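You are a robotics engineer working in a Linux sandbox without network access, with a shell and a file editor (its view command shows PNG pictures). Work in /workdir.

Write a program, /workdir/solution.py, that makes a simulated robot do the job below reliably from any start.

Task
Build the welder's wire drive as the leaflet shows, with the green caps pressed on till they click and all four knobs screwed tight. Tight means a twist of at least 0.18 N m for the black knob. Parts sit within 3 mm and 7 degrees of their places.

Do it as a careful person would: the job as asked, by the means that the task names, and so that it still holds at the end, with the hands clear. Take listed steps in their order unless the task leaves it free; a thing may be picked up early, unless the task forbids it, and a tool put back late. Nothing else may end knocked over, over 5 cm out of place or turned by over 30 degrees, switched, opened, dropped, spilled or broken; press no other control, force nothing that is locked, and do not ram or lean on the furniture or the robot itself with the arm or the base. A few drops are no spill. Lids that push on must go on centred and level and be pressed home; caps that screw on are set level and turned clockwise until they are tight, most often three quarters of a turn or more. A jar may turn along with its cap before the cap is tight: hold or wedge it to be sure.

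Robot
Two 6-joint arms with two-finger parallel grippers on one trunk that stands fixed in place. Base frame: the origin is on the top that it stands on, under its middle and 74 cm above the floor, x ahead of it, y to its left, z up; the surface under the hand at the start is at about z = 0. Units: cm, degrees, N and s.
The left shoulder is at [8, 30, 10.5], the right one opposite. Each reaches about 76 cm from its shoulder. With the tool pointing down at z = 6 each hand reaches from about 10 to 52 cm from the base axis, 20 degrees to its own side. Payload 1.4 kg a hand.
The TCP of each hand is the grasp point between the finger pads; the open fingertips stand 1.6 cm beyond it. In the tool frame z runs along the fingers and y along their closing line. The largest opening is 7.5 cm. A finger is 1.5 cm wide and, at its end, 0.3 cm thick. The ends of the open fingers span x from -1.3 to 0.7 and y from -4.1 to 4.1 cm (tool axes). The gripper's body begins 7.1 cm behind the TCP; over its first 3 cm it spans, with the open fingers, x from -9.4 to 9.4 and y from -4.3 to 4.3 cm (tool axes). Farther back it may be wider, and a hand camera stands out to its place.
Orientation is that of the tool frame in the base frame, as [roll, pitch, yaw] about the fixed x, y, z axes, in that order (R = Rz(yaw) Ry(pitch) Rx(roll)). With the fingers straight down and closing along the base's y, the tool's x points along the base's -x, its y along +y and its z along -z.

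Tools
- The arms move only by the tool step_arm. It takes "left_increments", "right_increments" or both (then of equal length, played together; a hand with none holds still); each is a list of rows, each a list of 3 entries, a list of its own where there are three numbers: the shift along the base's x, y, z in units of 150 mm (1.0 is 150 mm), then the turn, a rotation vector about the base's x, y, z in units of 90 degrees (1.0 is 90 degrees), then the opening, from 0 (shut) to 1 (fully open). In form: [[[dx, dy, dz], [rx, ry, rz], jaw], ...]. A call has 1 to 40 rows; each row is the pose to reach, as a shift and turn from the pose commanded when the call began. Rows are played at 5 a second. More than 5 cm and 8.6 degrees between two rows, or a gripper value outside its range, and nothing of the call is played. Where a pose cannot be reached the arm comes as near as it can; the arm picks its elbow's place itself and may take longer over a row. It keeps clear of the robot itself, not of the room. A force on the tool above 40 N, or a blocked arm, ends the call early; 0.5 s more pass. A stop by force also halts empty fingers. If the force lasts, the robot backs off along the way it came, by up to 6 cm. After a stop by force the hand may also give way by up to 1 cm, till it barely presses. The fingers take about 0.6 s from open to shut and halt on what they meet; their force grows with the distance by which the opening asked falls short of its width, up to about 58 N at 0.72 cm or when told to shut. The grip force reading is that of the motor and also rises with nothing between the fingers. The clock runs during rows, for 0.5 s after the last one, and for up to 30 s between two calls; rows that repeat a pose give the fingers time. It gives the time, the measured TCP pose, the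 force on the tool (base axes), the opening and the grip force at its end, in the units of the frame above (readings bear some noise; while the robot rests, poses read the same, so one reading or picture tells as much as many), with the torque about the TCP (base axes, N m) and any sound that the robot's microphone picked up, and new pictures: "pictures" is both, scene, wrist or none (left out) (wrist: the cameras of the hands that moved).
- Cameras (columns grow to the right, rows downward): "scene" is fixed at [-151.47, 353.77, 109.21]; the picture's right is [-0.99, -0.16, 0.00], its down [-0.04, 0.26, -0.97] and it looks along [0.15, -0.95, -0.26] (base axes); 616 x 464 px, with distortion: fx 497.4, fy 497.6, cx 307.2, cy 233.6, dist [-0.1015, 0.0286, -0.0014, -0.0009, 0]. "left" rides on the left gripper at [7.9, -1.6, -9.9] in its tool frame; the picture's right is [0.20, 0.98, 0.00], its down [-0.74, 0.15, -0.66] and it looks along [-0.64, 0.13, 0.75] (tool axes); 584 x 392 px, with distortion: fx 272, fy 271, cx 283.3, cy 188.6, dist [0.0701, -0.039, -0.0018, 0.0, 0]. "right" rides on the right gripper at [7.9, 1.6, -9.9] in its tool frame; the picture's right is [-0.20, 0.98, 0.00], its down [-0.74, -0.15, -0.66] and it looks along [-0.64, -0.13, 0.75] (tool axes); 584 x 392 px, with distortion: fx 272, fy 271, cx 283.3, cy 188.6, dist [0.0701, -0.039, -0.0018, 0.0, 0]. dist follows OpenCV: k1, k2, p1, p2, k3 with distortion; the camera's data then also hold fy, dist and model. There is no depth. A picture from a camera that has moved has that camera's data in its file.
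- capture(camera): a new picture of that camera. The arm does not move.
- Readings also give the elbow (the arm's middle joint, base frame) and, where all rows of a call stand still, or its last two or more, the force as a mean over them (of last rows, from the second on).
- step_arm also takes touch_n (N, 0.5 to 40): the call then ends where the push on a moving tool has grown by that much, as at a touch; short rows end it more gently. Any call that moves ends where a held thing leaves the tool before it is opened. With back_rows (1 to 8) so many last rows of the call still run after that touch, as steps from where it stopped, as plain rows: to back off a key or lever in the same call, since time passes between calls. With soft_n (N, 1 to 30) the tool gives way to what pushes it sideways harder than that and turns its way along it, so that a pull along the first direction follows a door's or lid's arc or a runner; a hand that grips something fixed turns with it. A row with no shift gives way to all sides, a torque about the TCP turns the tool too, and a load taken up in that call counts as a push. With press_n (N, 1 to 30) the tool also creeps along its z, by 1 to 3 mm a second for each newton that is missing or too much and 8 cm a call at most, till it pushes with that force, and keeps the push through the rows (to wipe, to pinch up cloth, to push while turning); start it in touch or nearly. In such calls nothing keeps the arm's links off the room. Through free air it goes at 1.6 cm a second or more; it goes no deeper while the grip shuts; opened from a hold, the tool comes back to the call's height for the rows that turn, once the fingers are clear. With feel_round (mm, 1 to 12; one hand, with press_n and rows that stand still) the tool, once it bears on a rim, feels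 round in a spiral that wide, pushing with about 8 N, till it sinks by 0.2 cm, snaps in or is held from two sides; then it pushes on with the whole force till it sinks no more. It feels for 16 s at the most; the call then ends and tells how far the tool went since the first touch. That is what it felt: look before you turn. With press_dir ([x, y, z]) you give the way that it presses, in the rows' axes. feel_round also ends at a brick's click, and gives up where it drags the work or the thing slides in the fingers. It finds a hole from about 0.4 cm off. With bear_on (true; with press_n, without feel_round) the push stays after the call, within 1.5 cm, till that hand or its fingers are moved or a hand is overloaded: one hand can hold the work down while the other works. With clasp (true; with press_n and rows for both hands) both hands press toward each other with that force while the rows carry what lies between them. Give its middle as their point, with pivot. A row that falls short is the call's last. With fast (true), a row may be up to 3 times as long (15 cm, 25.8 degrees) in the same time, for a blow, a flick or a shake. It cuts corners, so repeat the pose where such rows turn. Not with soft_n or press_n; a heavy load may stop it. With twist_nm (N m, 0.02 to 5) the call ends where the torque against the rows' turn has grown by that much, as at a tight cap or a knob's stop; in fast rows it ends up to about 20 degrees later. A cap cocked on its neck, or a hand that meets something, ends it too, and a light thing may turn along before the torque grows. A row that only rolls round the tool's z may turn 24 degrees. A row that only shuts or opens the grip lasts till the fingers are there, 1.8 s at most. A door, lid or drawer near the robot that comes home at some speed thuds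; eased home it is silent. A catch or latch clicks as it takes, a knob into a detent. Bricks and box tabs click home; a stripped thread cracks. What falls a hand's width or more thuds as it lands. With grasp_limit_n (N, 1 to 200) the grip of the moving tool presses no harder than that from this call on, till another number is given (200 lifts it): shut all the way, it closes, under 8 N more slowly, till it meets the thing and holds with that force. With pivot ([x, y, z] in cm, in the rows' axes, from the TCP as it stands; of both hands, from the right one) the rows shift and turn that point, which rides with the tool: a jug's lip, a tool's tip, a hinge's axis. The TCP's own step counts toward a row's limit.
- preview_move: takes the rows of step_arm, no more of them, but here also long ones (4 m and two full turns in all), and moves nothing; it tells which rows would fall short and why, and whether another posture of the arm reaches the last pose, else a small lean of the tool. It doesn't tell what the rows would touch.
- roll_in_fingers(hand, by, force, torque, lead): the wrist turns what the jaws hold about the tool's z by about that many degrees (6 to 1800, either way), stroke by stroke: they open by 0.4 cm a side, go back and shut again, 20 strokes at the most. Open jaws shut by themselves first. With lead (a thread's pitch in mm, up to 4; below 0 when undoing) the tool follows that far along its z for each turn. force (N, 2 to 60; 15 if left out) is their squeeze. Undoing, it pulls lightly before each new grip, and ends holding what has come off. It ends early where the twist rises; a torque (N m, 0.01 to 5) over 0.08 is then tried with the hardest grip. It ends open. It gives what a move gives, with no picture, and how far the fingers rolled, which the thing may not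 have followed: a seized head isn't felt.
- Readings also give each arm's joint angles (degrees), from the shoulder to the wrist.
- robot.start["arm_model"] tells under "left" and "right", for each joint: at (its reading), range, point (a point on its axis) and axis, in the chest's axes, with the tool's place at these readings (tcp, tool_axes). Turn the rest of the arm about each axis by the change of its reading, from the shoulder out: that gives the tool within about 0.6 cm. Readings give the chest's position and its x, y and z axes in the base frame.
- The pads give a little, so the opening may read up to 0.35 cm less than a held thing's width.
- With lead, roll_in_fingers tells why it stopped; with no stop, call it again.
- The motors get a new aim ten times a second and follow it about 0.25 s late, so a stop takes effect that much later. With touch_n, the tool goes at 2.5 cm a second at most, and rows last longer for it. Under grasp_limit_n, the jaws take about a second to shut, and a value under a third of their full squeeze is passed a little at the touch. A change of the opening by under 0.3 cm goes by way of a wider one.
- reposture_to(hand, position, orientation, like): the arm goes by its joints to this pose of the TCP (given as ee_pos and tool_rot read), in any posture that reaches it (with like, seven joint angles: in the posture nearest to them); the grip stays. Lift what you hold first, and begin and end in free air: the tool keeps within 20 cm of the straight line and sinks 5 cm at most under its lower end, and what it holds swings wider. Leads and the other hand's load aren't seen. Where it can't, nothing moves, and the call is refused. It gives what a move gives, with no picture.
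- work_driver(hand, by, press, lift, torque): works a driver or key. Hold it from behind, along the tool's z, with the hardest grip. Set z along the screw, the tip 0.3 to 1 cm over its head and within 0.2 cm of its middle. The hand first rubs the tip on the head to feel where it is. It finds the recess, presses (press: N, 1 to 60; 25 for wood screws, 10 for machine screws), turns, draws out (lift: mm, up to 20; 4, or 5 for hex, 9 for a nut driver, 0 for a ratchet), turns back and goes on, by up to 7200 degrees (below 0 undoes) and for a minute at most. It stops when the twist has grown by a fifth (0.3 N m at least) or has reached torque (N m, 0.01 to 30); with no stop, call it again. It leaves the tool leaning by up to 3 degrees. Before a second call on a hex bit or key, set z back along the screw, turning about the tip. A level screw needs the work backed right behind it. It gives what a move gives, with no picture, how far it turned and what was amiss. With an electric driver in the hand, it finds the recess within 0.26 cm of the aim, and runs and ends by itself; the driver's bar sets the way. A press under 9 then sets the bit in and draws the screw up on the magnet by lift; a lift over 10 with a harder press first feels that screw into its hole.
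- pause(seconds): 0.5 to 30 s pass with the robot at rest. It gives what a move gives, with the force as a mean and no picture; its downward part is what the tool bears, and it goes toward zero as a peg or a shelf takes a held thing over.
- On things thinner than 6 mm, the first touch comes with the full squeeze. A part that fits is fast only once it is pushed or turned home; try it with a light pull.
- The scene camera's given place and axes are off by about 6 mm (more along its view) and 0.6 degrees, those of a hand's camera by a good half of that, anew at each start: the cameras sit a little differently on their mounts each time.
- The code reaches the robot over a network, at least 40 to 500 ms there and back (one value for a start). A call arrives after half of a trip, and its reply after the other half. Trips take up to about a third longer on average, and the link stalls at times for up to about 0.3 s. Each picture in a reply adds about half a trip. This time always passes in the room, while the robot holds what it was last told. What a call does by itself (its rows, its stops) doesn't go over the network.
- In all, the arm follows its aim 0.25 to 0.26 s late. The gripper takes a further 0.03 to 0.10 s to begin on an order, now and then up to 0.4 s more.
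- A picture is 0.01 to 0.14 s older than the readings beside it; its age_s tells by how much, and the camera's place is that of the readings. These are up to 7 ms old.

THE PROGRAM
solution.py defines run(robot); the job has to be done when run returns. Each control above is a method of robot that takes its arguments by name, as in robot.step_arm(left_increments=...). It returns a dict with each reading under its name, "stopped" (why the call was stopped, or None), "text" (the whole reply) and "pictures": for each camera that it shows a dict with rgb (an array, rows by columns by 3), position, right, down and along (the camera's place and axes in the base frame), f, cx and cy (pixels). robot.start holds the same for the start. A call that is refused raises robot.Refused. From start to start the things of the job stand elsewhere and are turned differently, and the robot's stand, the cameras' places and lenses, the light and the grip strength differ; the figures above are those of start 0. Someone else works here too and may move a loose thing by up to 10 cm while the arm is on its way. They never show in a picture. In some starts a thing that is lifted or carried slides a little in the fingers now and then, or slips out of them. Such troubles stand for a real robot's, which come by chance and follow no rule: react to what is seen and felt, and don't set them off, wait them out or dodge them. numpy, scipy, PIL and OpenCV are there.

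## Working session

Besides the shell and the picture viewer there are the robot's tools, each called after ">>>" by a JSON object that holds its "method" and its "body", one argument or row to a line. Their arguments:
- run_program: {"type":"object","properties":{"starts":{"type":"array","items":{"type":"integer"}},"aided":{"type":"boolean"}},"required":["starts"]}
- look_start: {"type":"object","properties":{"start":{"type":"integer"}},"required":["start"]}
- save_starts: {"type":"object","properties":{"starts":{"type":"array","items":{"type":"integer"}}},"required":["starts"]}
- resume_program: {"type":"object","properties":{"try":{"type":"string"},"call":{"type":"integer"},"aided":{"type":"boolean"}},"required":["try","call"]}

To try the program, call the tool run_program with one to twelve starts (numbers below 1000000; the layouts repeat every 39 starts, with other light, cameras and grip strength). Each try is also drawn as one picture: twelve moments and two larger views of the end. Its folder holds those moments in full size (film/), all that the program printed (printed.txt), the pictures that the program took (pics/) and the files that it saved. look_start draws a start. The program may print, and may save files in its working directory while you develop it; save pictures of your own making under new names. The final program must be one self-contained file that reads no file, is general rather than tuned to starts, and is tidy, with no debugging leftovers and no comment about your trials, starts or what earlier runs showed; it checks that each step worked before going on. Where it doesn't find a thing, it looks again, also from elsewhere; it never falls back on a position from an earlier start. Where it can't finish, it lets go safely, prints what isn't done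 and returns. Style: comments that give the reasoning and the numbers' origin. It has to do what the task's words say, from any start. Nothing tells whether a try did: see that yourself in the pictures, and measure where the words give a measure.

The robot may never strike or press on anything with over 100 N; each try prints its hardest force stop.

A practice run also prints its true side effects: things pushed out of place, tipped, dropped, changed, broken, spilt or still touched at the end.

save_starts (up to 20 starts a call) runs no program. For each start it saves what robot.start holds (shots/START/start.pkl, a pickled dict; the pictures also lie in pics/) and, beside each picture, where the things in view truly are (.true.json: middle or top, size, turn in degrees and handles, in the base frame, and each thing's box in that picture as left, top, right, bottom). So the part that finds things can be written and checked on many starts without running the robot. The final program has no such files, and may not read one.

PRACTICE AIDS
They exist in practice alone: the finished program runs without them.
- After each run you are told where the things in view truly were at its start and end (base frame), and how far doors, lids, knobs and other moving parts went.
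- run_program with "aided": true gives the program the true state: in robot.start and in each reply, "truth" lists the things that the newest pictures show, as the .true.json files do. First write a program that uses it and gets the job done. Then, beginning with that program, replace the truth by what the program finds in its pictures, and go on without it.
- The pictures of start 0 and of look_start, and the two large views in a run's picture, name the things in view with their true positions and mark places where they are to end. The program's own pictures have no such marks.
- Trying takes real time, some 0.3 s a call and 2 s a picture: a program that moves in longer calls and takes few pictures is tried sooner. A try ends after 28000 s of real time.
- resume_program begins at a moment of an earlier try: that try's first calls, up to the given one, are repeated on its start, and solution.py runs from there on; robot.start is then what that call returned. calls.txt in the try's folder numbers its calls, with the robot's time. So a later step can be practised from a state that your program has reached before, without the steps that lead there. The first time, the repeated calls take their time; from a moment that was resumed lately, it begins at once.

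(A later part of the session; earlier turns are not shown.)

View /workdir/pics/m.png

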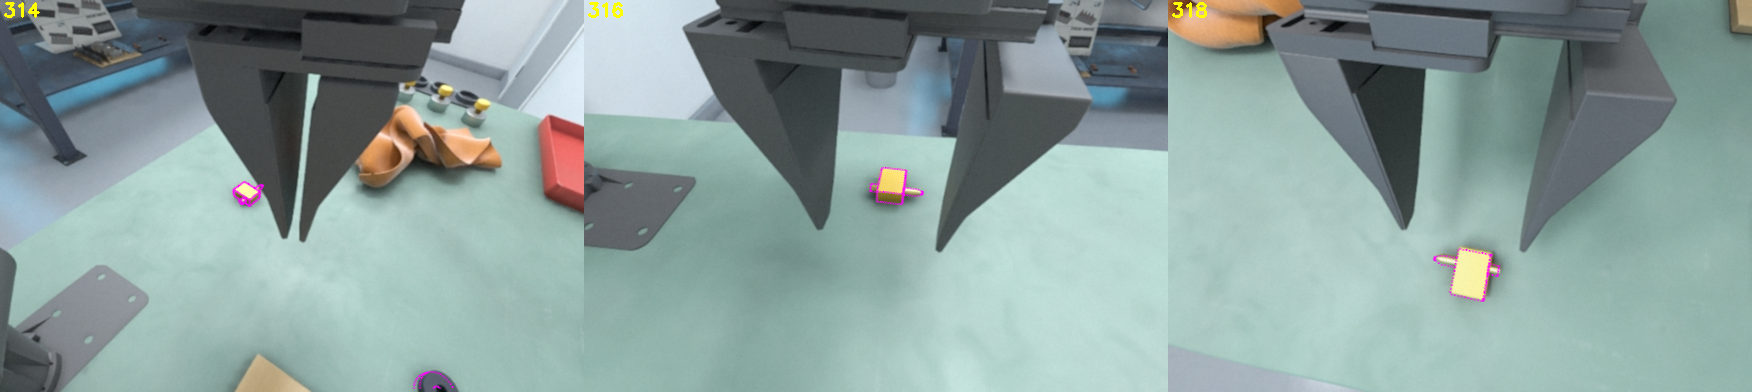

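```bash
cd /workdir && wc src/*.py && cat src/a_geom.py src/e_arm.py
```

```text
   157    774   6011 src/a_geom.py
    88    556   4686 src/b_shape.py
   159   1306   9179 src/c_models.py
   207   1248  10282 src/d_view.py
   229   1315  11431 src/e_arm.py
   156   1087   8346 src/f_find.py
   242   1783  14619 src/g_bench.py
    84    636   5210 src/h_ways.py
   172   1374  10527 src/i_grasps.py
   126    779   6840 src/j_job.py
    34    257   1866 src/k_seats.py
   299   1868  16911 src/l_fitter.py
    90    402   3897 src/m_run.py
    36    130   2493 src/x_basic.py
    70    341   5175 src/x_dev.py
     6     21    247 src/x_full.py
    16     56   1224 src/x_prev.py
    16     51   1274 src/x_probe.py
    16     55    944 src/x_rub.py
     7     24    331 src/x_run10.py
    18     62    955 src/x_run11.py
    59    219   3983 src/x_run12.py
    39    139   2810 src/x_run13.py
    51    158   3105 src/x_run8.py
    17     53   1118 src/x_run9.py
  2394  14694 133464 total
import contextlib
import copy
import functools
import itertools
import re

import cv2
import numpy as np
from scipy import ndimage
from scipy.optimize import least_squares
from scipy.spatial import ConvexHull
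from scipy.spatial.distance import cdist
from scipy.spatial.transform import Rotation

# ----------------------------------------------------------------------------
# Rigid motions. Lengths are in cm, angles in degrees, poses are 4 x 4 arrays or stacks of them.
# ----------------------------------------------------------------------------
X, Y, Z = np.eye(3)
DOWN = np.diag([-1.0, 1.0, -1.0])  # fingers down, the camera on the robot's side


def unit(v):
    v = np.asarray(v, float)
    return v / np.maximum(np.linalg.norm(v, axis=-1, keepdims=True), 1e-12)


def norm(v):
    return float(np.linalg.norm(v))


def rot(axis, degrees=1.0):
    return cv2.Rodrigues(np.radians(degrees) * np.asarray(axis, float))[0]


def rotvec(R):
    return Rotation.from_matrix(R[..., :3, :3]).as_rotvec(degrees=True)


def pose(R=None, p=(0, 0, 0)):
    T = np.eye(4)
    if R is not None:
        T[:3, :3] = R
    T[:3, 3] = p
    return T


inv = np.linalg.inv


def apply(T, points):
    points = np.asarray(points, float)
    return points @ np.swapaxes(T[..., :3, :3], -1, -2) + (T[..., :3, 3] if points.ndim == 1 else T[..., None, :3, 3])


def shifted(T, d):
    T = T.copy()
    T[..., :3, 3] += d
    return T


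def turned(T, R, about):
    """T after the rotation R about the point `about`, both in T's parent frame."""
    return pose(R @ T[:3, :3], about + R @ (T[:3, 3] - about))


def angle(a, b):
    return float(np.degrees(np.arccos(np.clip(unit(a) @ unit(b), -1, 1))))


def swing(a, b):
    """The least rotation that takes direction a to direction b."""
    axis = np.cross(a, b)
    if norm(axis) < 1e-9:
        axis = np.cross(a, X if abs(unit(a)[0]) < 0.9 else Y)
    return rot(unit(axis), angle(a, b))


def gap(A, B):
    """Distance and angle between two poses."""
    return norm(A[:3, 3] - B[:3, 3]), norm(rotvec(A[:3, :3] @ B[:3, :3].T))


def blend(A, B, s):
    turn = rotvec(B[:3, :3] @ A[:3, :3].T)
    return pose(rot(turn, s) @ A[:3, :3], A[:3, 3] + s * (B[:3, 3] - A[:3, 3]))


def heading(v):
    return np.degrees(np.arctan2(v[..., 1], v[..., 0]))


def wrap(a, period=360.0):
    return (a + period / 2) % period - period / 2


def grid(*axes):
    return np.stack(np.meshgrid(*axes, indexing="ij"), -1).astype(float)


class Kinematics:
    """One arm: a turntable, three parallel pitch joints, a side swing and a roll."""

    USED = [0, 1, 3, 4, 5, 6]  # the third of the seven listed joints is a dummy

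    def __init__(self, model, chest):
        self.at = np.array(model["at"])[self.USED]
        self.range = np.array(model["range"])[self.USED]
        self.points = apply(chest, np.array(model["point"])[self.USED])
        self.axes = unit(np.array(model["axis"])[self.USED] @ chest[:3, :3].T)
        self.tool = chest @ pose(Rotation.from_matrix(np.array(model["tool_axes"]).T).as_matrix(), model["tcp"])
        self.twists = np.zeros((6, 4, 4))
        self.twists[:, :3, :3] = np.cross(np.eye(3), self.axes[:, None])
        self.twists[:, :3, 3] = np.cross(self.points, self.axes)
        self.base = self.points[0] * [1, 1, 0]
        self.out = np.cross(self.axes[1], Z)
        # The swing and roll axes cross in the wrist point. The fingers stand beside the roll axis.
        wrist = self.points[5] + self.axes[5] * ((self.points[4] - self.points[5]) @ self.axes[5])
        self.wrist = apply(inv(self.tool), wrist)
        # The links as complex numbers in the arm's upright plane.
        flat = [complex((p - self.base) @ self.out, p[2]) for p in (*self.points[1:4], wrist)]
        self.shoulder, self.links = flat[0], np.diff(flat)
        z = self.tool[:3, 2]
        self.slope, self.hinge = (np.arctan2(v[2], v @ self.out) for v in (z, self.axes[4]))
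        self.side = np.degrees(np.arcsin(z @ self.axes[1]))
        self.senses = np.sign([self.axes[0, 2], -1, -1, -1, np.cross(self.axes[4], z) @ self.axes[1], self.axes[5] @ z])

    def frames(self, q):
        """The motion of each link from the model's posture to the joint angles q."""
        change = np.radians(np.moveaxis(q - self.at, -1, 0))[..., None, None]
        steps = (np.eye(4) + np.sin(a) * twist + (1 - np.cos(a)) * (twist @ twist) for a, twist in zip(change, self.twists))
        return list(itertools.accumulate(steps, np.matmul))

    def forward(self, q):
        return self.frames(q)[-1] @ self.tool

    def inverse(self, T):
        """Joint angles for the tool pose T, limits unchecked. Too far a pose gets an elbow out of range."""
        z = T[..., :3, 2]
        wrist = apply(T, self.wrist) - self.base
        out = unit(wrist * [1, 1, 0])
        pitch = np.arctan2(z[..., 2], np.sum(z * out, -1)) - self.slope
        upper, fore, last = self.links
        aim = np.sum(wrist * out, -1) + 1j * wrist[..., 2] - last * np.exp(1j * pitch) - self.shoulder
        bend = (abs(upper) ** 2 + abs(aim) ** 2 - abs(fore) ** 2) / (2 * abs(upper) * abs(aim))
        elbow = abs(upper) * np.exp(1j * (np.angle(aim) + np.arccos(np.clip(bend, -1, 1))))
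        lifts = np.degrees([0 * pitch, np.angle(elbow / upper), np.angle((aim - elbow) / fore), pitch])
        side = np.degrees(np.arcsin(np.clip(np.cross(out, z)[..., 2], -1, 1)))
        hinge = out * np.cos(self.hinge + pitch)[..., None] + Z * np.sin(self.hinge + pitch)[..., None]
        roll = heading(self.axes[4] @ self.tool[:3, :3]) - heading(np.sum(hinge[..., None] * T[..., :3, :3], -2))
        changes = np.stack([heading(out) - heading(self.out), *np.diff(lifts, axis=0), side - self.side, roll], -1)
        q = self.at + wrap(changes) * self.senses
        q[..., 2] = np.where(abs(bend) > 0.995, 270, q[..., 2])
        return q

    def margin(self, q):
        """Degrees left to the nearest joint limit."""
        return np.minimum(q - self.range[:, 0], self.range[:, 1] - q).min(-1)


# ----------------------------------------------------------------------------
# An arm. Poses are given as they truly are; the calibration turns them into motor readings.
# ----------------------------------------------------------------------------
ELBOW, HAND = 6, 14  # where these begin in an arm's list of balls


class Trouble(Exception):
    """A step did not work; the caller looks again and tries anew."""


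class Calibration:
    """How the true arm differs from its readings, learnt from pictures of the drive's body."""

    # One sigma of: six joint offsets, four sags in degrees per N m, the hand's shift and turn, and the stand's.
    # The stand is loose sideways because the first sight of the body, errors and all, fixes the map's frame.
    SPREAD = np.r_[[2.5] * 6, 0.1, 0.1, 0.6, 0.6, [0.15] * 3, [0.4] * 3, 2.5, 2.5, 0.25, 0.7, 0.7, 4]

    def __init__(self, model):
        self.model = model
        self.sightings = []
        self.adopt(np.zeros(len(self.SPREAD)))

    def adopt(self, state):
        self.state, errors = state, state * self.SPREAD
        self.offsets, self.sag = errors[:6], np.pad(errors[6:10], 1)
        self.hand = moved(np.eye(4), errors[10:16], np.zeros(3))
        self.stand = moved(np.eye(4), errors[16:], self.model.base)

    def load(self, q):
        """Roughly the torque of the arm's weight on each joint in N m: four masses of 0.7 to 1.4 kg."""
        model, frames = self.model, self.model.frames(q)
        masses = ((1, 1.4, model.points[1:3].mean(0)), (2, 1.0, model.points[2:4].mean(0)),
                  (3, 0.85, model.points[4]), (5, 0.7, apply(model.tool, (-4, 0, -10))))
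        torques = []
        for joint, frame in enumerate(frames):
            pivot = apply(frame, model.points[joint])
            lever = sum(mass * (apply(frames[link], at) - pivot) for link, mass, at in masses if link >= joint)
            torques.append(0.0981 * np.sum(np.cross(Z, lever) * (frame[..., :3, :3] @ model.axes[joint]), -1))
        return np.stack(torques, -1)

    def forward(self, q):
        return self.stand @ self.model.forward(q + self.offsets + self.sag * self.load(q)) @ self.hand

    def inverse(self, T, rough=False):
        q = self.model.inverse(inv(self.stand) @ T @ inv(self.hand)) - self.offsets
        return q if rough else q - self.sag * self.load(q)

    def learn(self, q, T, about, information):
        """Add that the tool was truly at T, as judged from a thing at `about`, and fit all sightings anew."""
        play = spread_of(0.06, 0.15, about - T[:3, 3])  # the joints' play, which no model can take up
        doubt = inv(information + 1e-6 * np.eye(6)) + play @ play.T
        self.sightings.append((q, T, about, inv(np.linalg.cholesky(doubt))))
        joints, poses, points, weights = map(np.array, zip(*self.sightings))

        def misfit(state):
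            self.adopt(state)
            errors = self.forward(joints) @ inv(poses)
            misses = np.hstack([apply(errors, points[:, None])[:, 0] - points, rotvec(errors)])
            return np.r_[(weights @ misses[..., None]).ravel(), state]

        self.adopt(least_squares(misfit, self.state, method="lm", ftol=1e-3).x)


class Arm:
    def __init__(self, link, name):
        self.link, self.name = link, name
        self.mirror = 1 if name == "right" else -1
        start = link.reply
        chest = pose(np.array(start["chest axes"]).T, start["chest position"])
        self.model = Kinematics(start["arm_model"][name], chest)
        self.calibration = Calibration(self.model)
        self.aim, self.opening = self.joints, self.width
        self.held = self.hold = None  # a part in the fingers, and the tool's pose in that part's frame
        picture = start["pictures"][name]
        axes = Rotation.from_matrix(np.array([picture[key] for key in ("right", "down", "along")]).T).as_matrix()
        self.mount = inv(self.read_pose) @ pose(axes, picture["position"])
        self.mounts = []
        self.view = self.find_mount(picture)

    def reading(self, key):
        return self.link.reply[f"{self.name}_{key}"]

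    @property
    def read_pose(self):
        return pose(Rotation.from_euler("xyz", self.reading("tool_rot"), degrees=True).as_matrix(), self.reading("ee_pos"))

    @property
    def joints(self):
        return self.model.inverse(self.read_pose)

    @property
    def tool(self):
        return self.calibration.forward(self.joints)

    @property
    def width(self):
        return self.reading("width")

    @property
    def base(self):
        return apply(self.calibration.stand, self.model.base)

    def fingers(self, view, margin=0.08):
        """The gripper as it blocks this view."""
        return gripper(round(self.width, 1), self.mirror), view.camera @ inv(self.mount), margin

    def blockers(self, view):
        return [self.fingers(view)] + ([(self.held.shape, self.held.T, 0.1)] if self.held else [])

    def find_mount(self, picture):
        """Find where the camera truly sits on the hand from the fingers' outline in its picture."""
        view, shape = View(picture, self.mount), gripper(round(self.width, 2), self.mirror)
        match = view.fit(shape, np.eye(4), spread_of(0.3, 0.2, shape.middle - view.eye))
        self.mounts.append((match.support, inv(match.T) @ self.mount))
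        self.mount = max(self.mounts, key=lambda found: found[0])[1]
        return view.seen_from(self.tool @ self.mount)

    def picture(self):
        return self.link.robot.capture(camera=self.name)["pictures"][self.name]

    def look(self):
        self.view = View(self.picture(), self.tool @ self.mount)
        return self.view

    def balls(self, q, width, as_read=False):
        """The centres and radii of balls that make up the arm: one for its foot, five for the upper arm, then the rest."""
        frames = self.model.frames(q if as_read else q + self.calibration.offsets)
        stand, tool = (np.eye(4), self.model.forward(q)) if as_read else (self.calibration.stand, self.calibration.forward(q))
        joints = np.stack([apply(stand @ frames[n], self.model.points[n]) for n in range(5)], -2)
        along, hand = np.r_[0, np.arange(1, 3, 0.2), 3, 3.5, 4], hand_balls(width, self.mirror)
        links = np.maximum(1 - abs(along[:, None] - np.arange(5)), 0) @ joints
        radii = np.interp(along, (0, 1, 1.2, 2.8, 3), (5.3, 4.8, 3.4, 3.2, 4.0))
        return np.concatenate([links, apply(tool, hand[:, :3])], -2), np.r_[radii, hand[:, 3]]

    def bulk(self, q, width):
        """The balls that have to keep off the room. The links bulge to 5.5 cm at their motors."""
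        points, radii = self.balls(q, width)
        radii[:HAND] = 5.5
        return points[..., ELBOW:, :], radii[ELBOW:]

    def play(self, postures, opening=None, **options):
        """Play postures as rows, and tell whether all were played. Rows count from the last command, the `aim`."""
        self.opening = self.opening if opening is None else opening
        jaw = float(np.clip(self.opening / 7.5, 0, 1))
        for first in range(0, len(postures), 40):
            batch, start = np.array(postures[first:first + 40]), self.model.forward(self.aim)
            rows = [[((T[:3, 3] - start[:3, 3]) / 15).tolist(), (rotvec(T[:3, :3] @ start[:3, :3].T) / 90).tolist(), jaw]
                    for T in self.model.forward(batch)]
            reply = self.link.call("step_arm", **{f"{self.name}_increments": rows}, **options)
            if reply["stopped"] or "out of reach" in reply["text"]:
                self.aim = self.joints
                return False
            self.aim = batch[-1]
        return True

    def follow(self, corners, opening=None):
        """Go through these postures on straight lines in joint space, within the limits of a row."""
        postures, start = [], self.aim
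        for end in corners:
            poses = self.model.forward(np.linspace(start, end, 9))
            count = int(8 * max(max(np.divide(gap(A, B), (4.0, 7.5))) for A, B in zip(poses, poses[1:]))) + 1
            postures += list(np.linspace(start, end, count + 1)[1:])
            start = end
        whole = self.play(postures + postures[-1:] * max(5 - len(postures), 1), opening)
        # No reading gives the command, but in free air a joint comes to rest within 1.3 degrees of it.
        self.aim = np.clip(self.aim, self.joints - 1.3, self.joints + 1.3)
        return whole

    def slide(self, T, step=1.0, rest=0, **options):
        """Go to T on a straight line, so many cm a row, and stay there for `rest` rows."""
        start = self.calibration.forward(self.aim)
        count = int(max(np.divide(gap(start, T), (step, 6.0)))) + 1
        poses = np.array([blend(start, T, min(n / count, 1)) for n in range(1, count + rest + 1)])
        return self.play(self.calibration.inverse(poses), **options)

    def shift(self, by, step=0.4, **options):
        """Move the command by so much, into whatever may be in the way."""
        return self.slide(shifted(self.calibration.forward(self.aim), by), step, **options)

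    def rub(self):
        """Rub with about 3 N on what the tool bears on, along a growing seven-pointed star. Tells whether it sank in."""
        start, middle, swing = self.tool, -0.65 * Z, 0.6
        for n in range(16):
            way, radius = rot(Z, 1080 / 7 * n) @ X, 0.17 + 0.015 * n
            self.slide(shifted(start, middle + swing * way), 0.25)
            went = self.tool[:3, 3] - start[:3, 3]
            log('    rub', f'{swing:.2f} {went @ way:.2f}', went, rotvec(self.tool @ inv(start)), self.reading('wrist_force'))
            if went[2] < -0.25:
                return True
            # Friction shortens the strokes and the soft wrist slants them, so the command learns to make up for both.
            swing = np.clip(swing + 0.5 * (radius - went @ way), 0.4, 1.3)
            middle = np.clip(middle - 0.25 * went * [1, 1, 0], -0.65, 0.65)
        return False

    def reach(self, T, tolerance=0.1):
        """Go to T, and work off what friction leaves of the way. More than 1.5 cm in all is not friction."""
        whole, added = self.slide(T, rest=1), 0
        for _ in range(4):
            short = gap(self.tool, T)[0]
            added += short
            if not whole or short < tolerance or added > 1.5:
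                break
            whole = self.play([self.aim + self.calibration.inverse(T) - self.joints] * 2)
        return whole

    def raised(self, q, height):
        """The posture with the tool lifted from the shoulder, which no limit of the wrist can hinder."""
        return q - np.degrees(height / norm(self.model.forward(q)[:2, 3] - self.model.base[:2])) * np.eye(6)[1]

    def grip(self, opening, **options):
        return self.play([self.aim], opening, **options)


class Link:
    """The robot, its newest readings, and how many caps it has heard click on and not pop off again."""

    def __init__(self, robot):
        self.robot, self.reply, self.clicks = robot, robot.start, 0

    def call(self, control, **arguments):
        try:
            self.reply = getattr(self.robot, control)(**arguments)
        except self.robot.Refused as refusal:
            raise Trouble(f"{control} was refused: {refusal}") from refusal
        heard = " ".join(re.findall("heard:.*", self.reply["text"]))
        self.clicks += len(re.findall("snap|click", heard)) - heard.count("pop")
        return self.reply
```

```bash
cd /workdir && cat src/h_ways.py src/i_grasps.py
```

```text
# ----------------------------------------------------------------------------
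# Planning: ways through free air, and places to look from.
# ----------------------------------------------------------------------------
PARK = np.array([0, -29, 84, 50, 90, 0.0])  # joint angles with the hand high up and drawn in


@functools.lru_cache(maxsize=None)
def trunk_balls(other):
    """The feet of the arms and of the mast between them, that mast, and the other arm, which is parked whenever this one works."""
    feet = np.vstack([box((2.5, 5), side * other.model.base[1] + np.array([-5.2, 0, 5.2]), [0]) for side in (1, -1)] + [0 * Z])
    mast = box([-1.5], [0], np.arange(3, 60, 4))
    points, radii = other.balls(PARK, 7, as_read=True)
    return np.vstack([feet, mast, points[radii > 1]]), np.r_[[4.8] * len(feet), [3.7] * len(mast), radii[radii > 1] + 1.5]


def own_room(bench, arm, postures, width):
    """The clearance from the rest of the robot, which it guards by its readings. The sizes are fitted to its refusals."""
    points, radii = arm.balls(postures, width, as_read=True)
    trunk, sizes = trunk_balls(bench.arms[arm is bench.arms[0]])
    rest = np.hstack([points[:, :4], np.broadcast_to(trunk, (len(points), *trunk.shape))])
    moving = np.r_[ELBOW + 2:HAND, HAND:len(radii) - COARSE:3, -COARSE:0]  # a third of the fine finger balls will do
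    apart = np.array([cdist(one[moving], other) for one, other in zip(points, rest)])
    return (apart - radii[moving, None] - np.r_[radii[:4], sizes]).min((1, 2))


def free_room(bench, arm, postures, width):
    """The least clearance of the arm, and of what it holds, in each posture."""
    points, radii = arm.bulk(postures, round(width))
    if arm.held:
        load = apply(arm.calibration.forward(postures) @ inv(arm.hold), arm.held.shape.corners[::5])
        points, radii = np.hstack([points, load]), np.r_[radii, np.zeros(load.shape[1])]
    room = np.minimum(bench.clearance(points, reach=8), bench.floor.above_ground(points)) - radii
    return np.minimum(room.min(1), own_room(bench, arm, postures, round(width)) + 1)


def plan_way(bench, arm, end, width, room=2.5):
    """The corners of a short way to a posture that keeps `room` from everything, except near its ends.

    The wrist cannot keep the fingers upright high above the table, so the way rises at the shoulder.
    """
    start, rise = arm.aim, -np.eye(6)[1]
    ways = [[start + a * rise, end + b * rise, end] for a, b in sorted(itertools.product((0, 7, 15, 26), repeat=2), key=sum)]
    for a, b, drawn_in in itertools.product((7, 18), (7, 18), ((10, 65, 80), (-15, 60, 65))):
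        ways.append([start + a * rise, *(np.r_[q[0], drawn_in, 90, q[5] / 2] for q in (start, end)), end + b * rise, end])
    shortfalls = []
    for way in ways:
        postures = np.vstack([np.linspace(a, b, int(abs((b - a) / [3, 3, 3, 6, 6, 12]).max()) + 2)
                              for a, b in zip([start] + way, way)])
        clear, tips = free_room(bench, arm, postures, width), arm.model.forward(postures)[:, :3, 3]
        wanted = np.min([clear[n] - 0.4 + 0.25 * np.linalg.norm(tips - tips[n], axis=1) for n in (0, -1)], 0)
        shortfalls.append((np.minimum(wanted, room) - clear).max() + 99 * (arm.model.margin(np.array(way[1:])).min() < 0))
        if shortfalls[-1] <= 0:
            return way
    if min(shortfalls) > 0.6 * room and end is not PARK:
        raise Trouble(f"no free way for the {arm.name} arm")
    return ways[np.argmin(shortfalls)]


def viewpoints(bench, arm, points, weights, distances, chance, room=3.0):
    """Random free postures that look at these points, with how well each sees each point (0 for not at all)."""
    count = 1500
    aims = points[chance.choice(len(points), count, p=weights / weights.sum())]
    leans = np.c_[heading(aims - arm.base), -chance.uniform(-10, 55, count), chance.normal(0, 12, count)]
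    tools = np.tile(np.eye(4), (count, 1, 1))
    tools[:, :3, :3] = (Rotation.from_euler("ZYX", leans, degrees=True).as_matrix() @ DOWN
                        @ Rotation.from_rotvec(np.outer(chance.uniform(-115, 115, count), Z), degrees=True).as_matrix())
    # The aim goes into that half of the picture which the fingers leave free.
    ahead = apply(arm.mount, np.outer(chance.uniform(*distances, count), unit((0, -0.22, 1))))
    tools[:, :3, 3] = aims - apply(tools, ahead[:, None])[:, 0]
    postures = arm.calibration.inverse(tools)
    steep = unit(apply(tools, arm.mount[:3, 3]) - aims)[:, 2] > 0.55
    chosen = np.flatnonzero((arm.model.margin(postures) > 4) & steep)[:120]
    if len(chosen):
        chosen = chosen[free_room(bench, arm, postures[chosen], arm.opening) > room][:50]
    fingers = gripper(round(arm.opening), arm.mirror), np.eye(4)
    free = ~grown(np.pad(arm.view.seen_from(arm.mount).silhouette(*fingers)[1:-1, 1:-1], 1, constant_values=True), 14)
    result = []
    for n in chosen:
        view = arm.view.seen_from(tools[n] @ arm.mount)
        shown = view.sample(free, points, False) & view.shows(points, [(BULK, bench.body, 0)])
        result.append((postures[n], shown * np.minimum(distances[0] * 1.3 / np.linalg.norm(points - view.eye, axis=1), 1) ** 3))
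    return result


# ----------------------------------------------------------------------------
# Planning: how to hold a part, and by way of which places on the table it gets to its seat.
# ----------------------------------------------------------------------------
HOVER = 4.5  # the hand waits this far behind a grasp, where its camera sees the whole part
HOP = 2.0  # the cost of picking a part up once more; all other costs are weighed against this


def backed(tool, distance):
    return shifted(tool, -distance * tool[..., :3, 2])


class Holds:
    """All holds in which only the pads touch a kind of part. Each is the tool's pose in the part's frame."""

    def __init__(self, kind):
        found = []
        for point, line, width, (x, depth), risk in PINCHES[kind]:
            balls = np.vstack([hand_balls(width + extra) for extra in (0.3, 1.5)])
            for y, pitch in itertools.product([line, -line][:1 + (len(likenesses(kind)) == 1)], np.arange(0, 360, 7.5)):
                z = rot(y, pitch) @ -Z
                hold = pose(np.c_[np.cross(y, z), y, z], point) @ pose(None, (-x, 0, depth - TIP))
                if (SHAPES[kind].distance(apply(hold, balls[:, :3])) > balls[:, 3]).all():
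                    found.append((hold, width, risk, balls))
        self.poses, self.widths, self.risks, balls = map(np.array, zip(*found))
        self.grasps = likenesses(kind)[:, None] @ self.poses
        ups = (rests(kind)[:, None, None] @ self.grasps)[..., 2, :]
        heights = np.einsum("rlhi,hbi->rlhb", ups[..., :3], balls[..., :3]) + ups[..., 3:]
        self.above_table = (heights > 1.3 * balls[..., 3]).all(-1)
        # A part let go with a tilt of up to 15 degrees falls into its rest, so one hold can stand in for its neighbours.
        y, z = self.poses[:, :3, 1], self.poses[:, :3, 2]
        tilts = np.degrees(np.arccos(np.clip(z @ z.T, -1, 1)))
        self.swaps = np.where((y @ y.T > 0.99) & (self.risks == self.risks[:, None]) & (tilts < 16), (tilts / 9) ** 2, np.inf)


holds = functools.lru_cache(maxsize=None)(Holds)


def strain(arm, tools, lift, fussy=False):
    """The cost of tool poses for their lean, their reach and the nearness of joint limits, on the way there too."""
    ways = tools, shifted(tools, lift * Z), backed(tools, HOVER * (not fussy))
    margin = np.min([arm.model.margin(arm.calibration.inverse(way, rough=True)) for way in ways], 0)
    lean = np.degrees(np.arccos(np.clip(-tools[..., 2, 2], -1, 1))) / 47  # a little beyond this the camera grazes the table
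    far = np.maximum(np.linalg.norm(tools[..., :2, 3] - arm.base[:2], axis=-1) - 35, 0) / 25
    return np.where(margin > 3, 4 / np.maximum(margin, 3) + lean ** 8 + (lean ** 2 + far ** 2) * (1 + 5 * fussy), np.inf)


def crowding(bench, arm, tools, opening, part):
    """The cost of tool poses for the nearness of other things, and of poses that went wrong. Coarser balls want more room."""
    postures = arm.calibration.inverse(tools)
    points, radii = arm.bulk(postures, round(opening, 1))
    slack = ((bench.clearance(points, part, reach=7) - radii) / np.minimum(0.2 + 0.55 * radii, 1.1)).min(1)
    slack = np.minimum(slack, own_room(bench, arm, postures, round(opening)) + 0.5)
    sunk = np.maximum((1.3 * radii - bench.floor.above_ground(points, margin=0.5)) * (1 + radii), 0).max(1)
    shy = sum(5 * np.exp(-np.sum(((tools - tool) * [1.6, 1.6, 1.6, 0.3]) ** 2, (1, 2))) for tool in bench.mishaps)
    return np.where((slack > 0.2) & (sunk < 0.9), np.maximum(1.5 / np.maximum(slack, 0.2) - 0.5, 0) + 7 * sunk + shy, np.inf)


def stance(bench, arm, part, T, hold, width, lift, fussy=False):
    """The cost, tool pose and opening of the best way to have a part at the pose T in this hold."""
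    tools = T @ likenesses(part.kind) @ hold
    costs, options = strain(arm, tools, lift, fussy), [(np.inf, None, None)]
    tools, costs = tools[costs < np.inf], costs[costs < np.inf]
    for extra, risk in ([(0.6, 0)] if fussy else [(1.5, 0), (0.8, 1.2)]) if len(tools) else []:
        total = costs + risk + crowding(bench, arm, tools, width + extra, part)
        options.append((total.min(), tools[total.argmin()], width + extra))
    return min(options, key=lambda option: option[0])


def stroke(bench, arms, knob, opening):
    """The arm that can turn a knob farthest in one go, and its tool poses, clockwise. Far out, a slight lean helps."""
    # With the tips 3.1 cm above the plate, the pads cover the knob's lobes all its way down.
    pinch, options = apply(bench.body, apply(inv(bench.body), knob.middle) * [1, 1, 0] + 3.5 * Z), []
    for arm, lean in itertools.product(arms, (0, 2, 4, 6)):
        tools = pose(rot(unit(np.cross(pinch - arm.base, Z)), lean), pinch) @ spins(-8, -360) @ pose(DOWN, (TIP - 0.4) * Z)
        free = arm.model.margin(arm.calibration.inverse(tools)) > 3
        if free.any():
            free &= crowding(bench, arm, tools, opening - 0.4, knob) < np.inf
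            order = np.roll(np.arange(len(free)), -np.argmin(free))
            longest = max(np.split(order, np.flatnonzero(~free[order])), key=len)[1:]
            options.append((len(longest) * (1 - lean / 9), arm, tools[longest]))
    merit, arm, tools = max(options, key=lambda option: option[0], default=(0, None, None))
    if merit < 2.5:
        raise Trouble("no hand can turn the knob")
    return arm, tools


def places(bench, arms, part):
    """Poses in which a part could be set down on free, even ground near each arm and between them, with their rests."""
    floor, radius = bench.floor, part.shape.radius
    even = (abs(floor.board) > radius + 1.5) & (depth_in(floor.unknown) < -radius - 2) & (CELLS[..., 0] > 6)
    cells = (CELLS + BOARD_HEIGHT * (floor.board > 0)[..., None] * Z)[::5, ::5][even[::5, ::5]]
    room = np.min([bench.clearance(cells + z * Z, part, reach=10) for z in (1, 6)], 0)
    awkward = [np.maximum(abs(np.linalg.norm(cells - arm.base, axis=1) - 30) - 5, 0) / 3 for arm in arms]
    spots = []
    for drawback in awkward + [sum(awkward)]:
        merit = np.minimum(room, 9) - drawback - 99 * (room < radius + 2)
        for _ in range(3 if len(cells) else 0):
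            spots.append(np.argmax(merit))
            merit[np.linalg.norm(cells - cells[spots[-1]], axis=1) < 9] -= 20
    found = [(pose(None, cells[spot]) @ spin @ rest, n) for spot in set(spots) for n, rest in enumerate(rests(part.kind))
             for spin in spins(360 if part.kind in ROUND and abs(rest[2, 2]) > 0.9 else 45)]
    return [np.array(column) for column in zip(*found)] if found else (np.zeros((0, 4, 4)), np.zeros(0, int))


def least_strain(arms, kind, poses, allowed, lift, fussy=False):
    """The strain of the best likeness, for each pose of a part, each arm and each hold."""
    grasps = holds(kind).grasps
    at, like, hold = np.nonzero(allowed & (np.einsum("pi,lhi->plh", poses[:, 2, :3], grasps[..., :3, 2]) < -0.48))
    costs = np.full((len(poses), len(arms), grasps.shape[1]), np.inf)
    for n, arm in enumerate(arms):
        np.minimum.at(costs[:, n], (at, hold), strain(arm, poses[at] @ grasps[like, hold], lift, fussy))
    return costs


class Route:
    """The cheapest way of a part to its seat. Stops on the table pass it to the other hand or set it upright.

    The first hop is made by `arm`, which opens to `opening` and takes the part in `hold`, where it is `width` wide.
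    It lets go at the pose `drop`, where the part then has the pose `stop`. Both are None for the seat.
    """

    def __init__(self, bench, arms, part, seat, lift):
        self.bench, self.arms, self.part, self.lift, self.stances = bench, arms, part, lift, {}
        # The measured height is less sure than that the part lies on the table or on a board.
        bottom = apply(part.T, part.shape.corners)[:, 2].min()
        level = bottom if bottom > 1.6 else BOARD_HEIGHT * (bottom > BOARD_HEIGHT / 2)
        self.poses = np.array([seat, shifted(part.T, (level - bottom) * Z)])
        self.costs = np.vstack([least_strain(arms, part.kind, self.poses[:1], True, lift, fussy=True),
                                least_strain(arms, part.kind, self.poses[1:], True, 1)])
        self.cost = self.solve()
        if self.cost >= self.costs[0].min() + self.costs[1].min() + 2 * HOP + 0.5:
            poses, numbers = places(bench, arms, part)
            self.poses = np.vstack([self.poses, poses])
            self.costs = np.vstack([self.costs, least_strain(arms, part.kind, poses, holds(part.kind).above_table[numbers], 3)])
            self.cost = self.solve()

    def solve(self):
        """Find the best way by strain alone, add the crowding along it, which is slow to reckon, and repeat until it stays best."""
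        held = holds(self.part.kind)
        for _ in range(400):
            value = np.full(len(self.poses), np.inf)
            seating = self.costs[0] + 3 * held.risks
            for _ in range(5):
                arriving = self.costs + value[:, None, None]
                arriving[1] = np.inf
                stopping = arriving.min(0)[:, None] + held.swaps
                leaving = self.costs + np.minimum(seating, stopping.min(2)) + held.risks + HOP
                value[1:] = leaving[1:].min((1, 2))
            if value[1] == np.inf:
                break
            way, node = [], 1
            while node and len(way) < 10:
                arm, hold = np.unravel_index(leaving[node].argmin(), leaving[node].shape)
                swap = stopping[arm, hold].argmin()
                direct = seating[arm, hold] <= stopping[arm, hold, swap]
                way += [(node, arm, hold), (0, arm, hold) if direct else (arriving[:, arm, swap].argmin(), arm, swap)]
                node = way[-1][0]
            if all(key in self.stances for key in way):
                (_, arm, hold), (node, _, _) = way[:2]
                self.arm, self.width = self.arms[arm], held.widths[hold]
                _, tool, self.opening = self.stances[way[0]]
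                self.hold = inv(self.poses[1]) @ tool
                self.stop, self.drop = (self.poses[node], self.stances[way[1]][1]) if node else (None, None)
                return value[1]
            for key in set(way) - set(self.stances):
                node, arm, hold = key
                self.stances[key] = stance(self.bench, self.arms[arm], self.part, self.poses[node], held.poses[hold],
                                           held.widths[hold], (self.lift, 1, 3)[min(node, 2)], fussy=node == 0)
                self.costs[key] = self.stances[key][0]
        return np.inf
```

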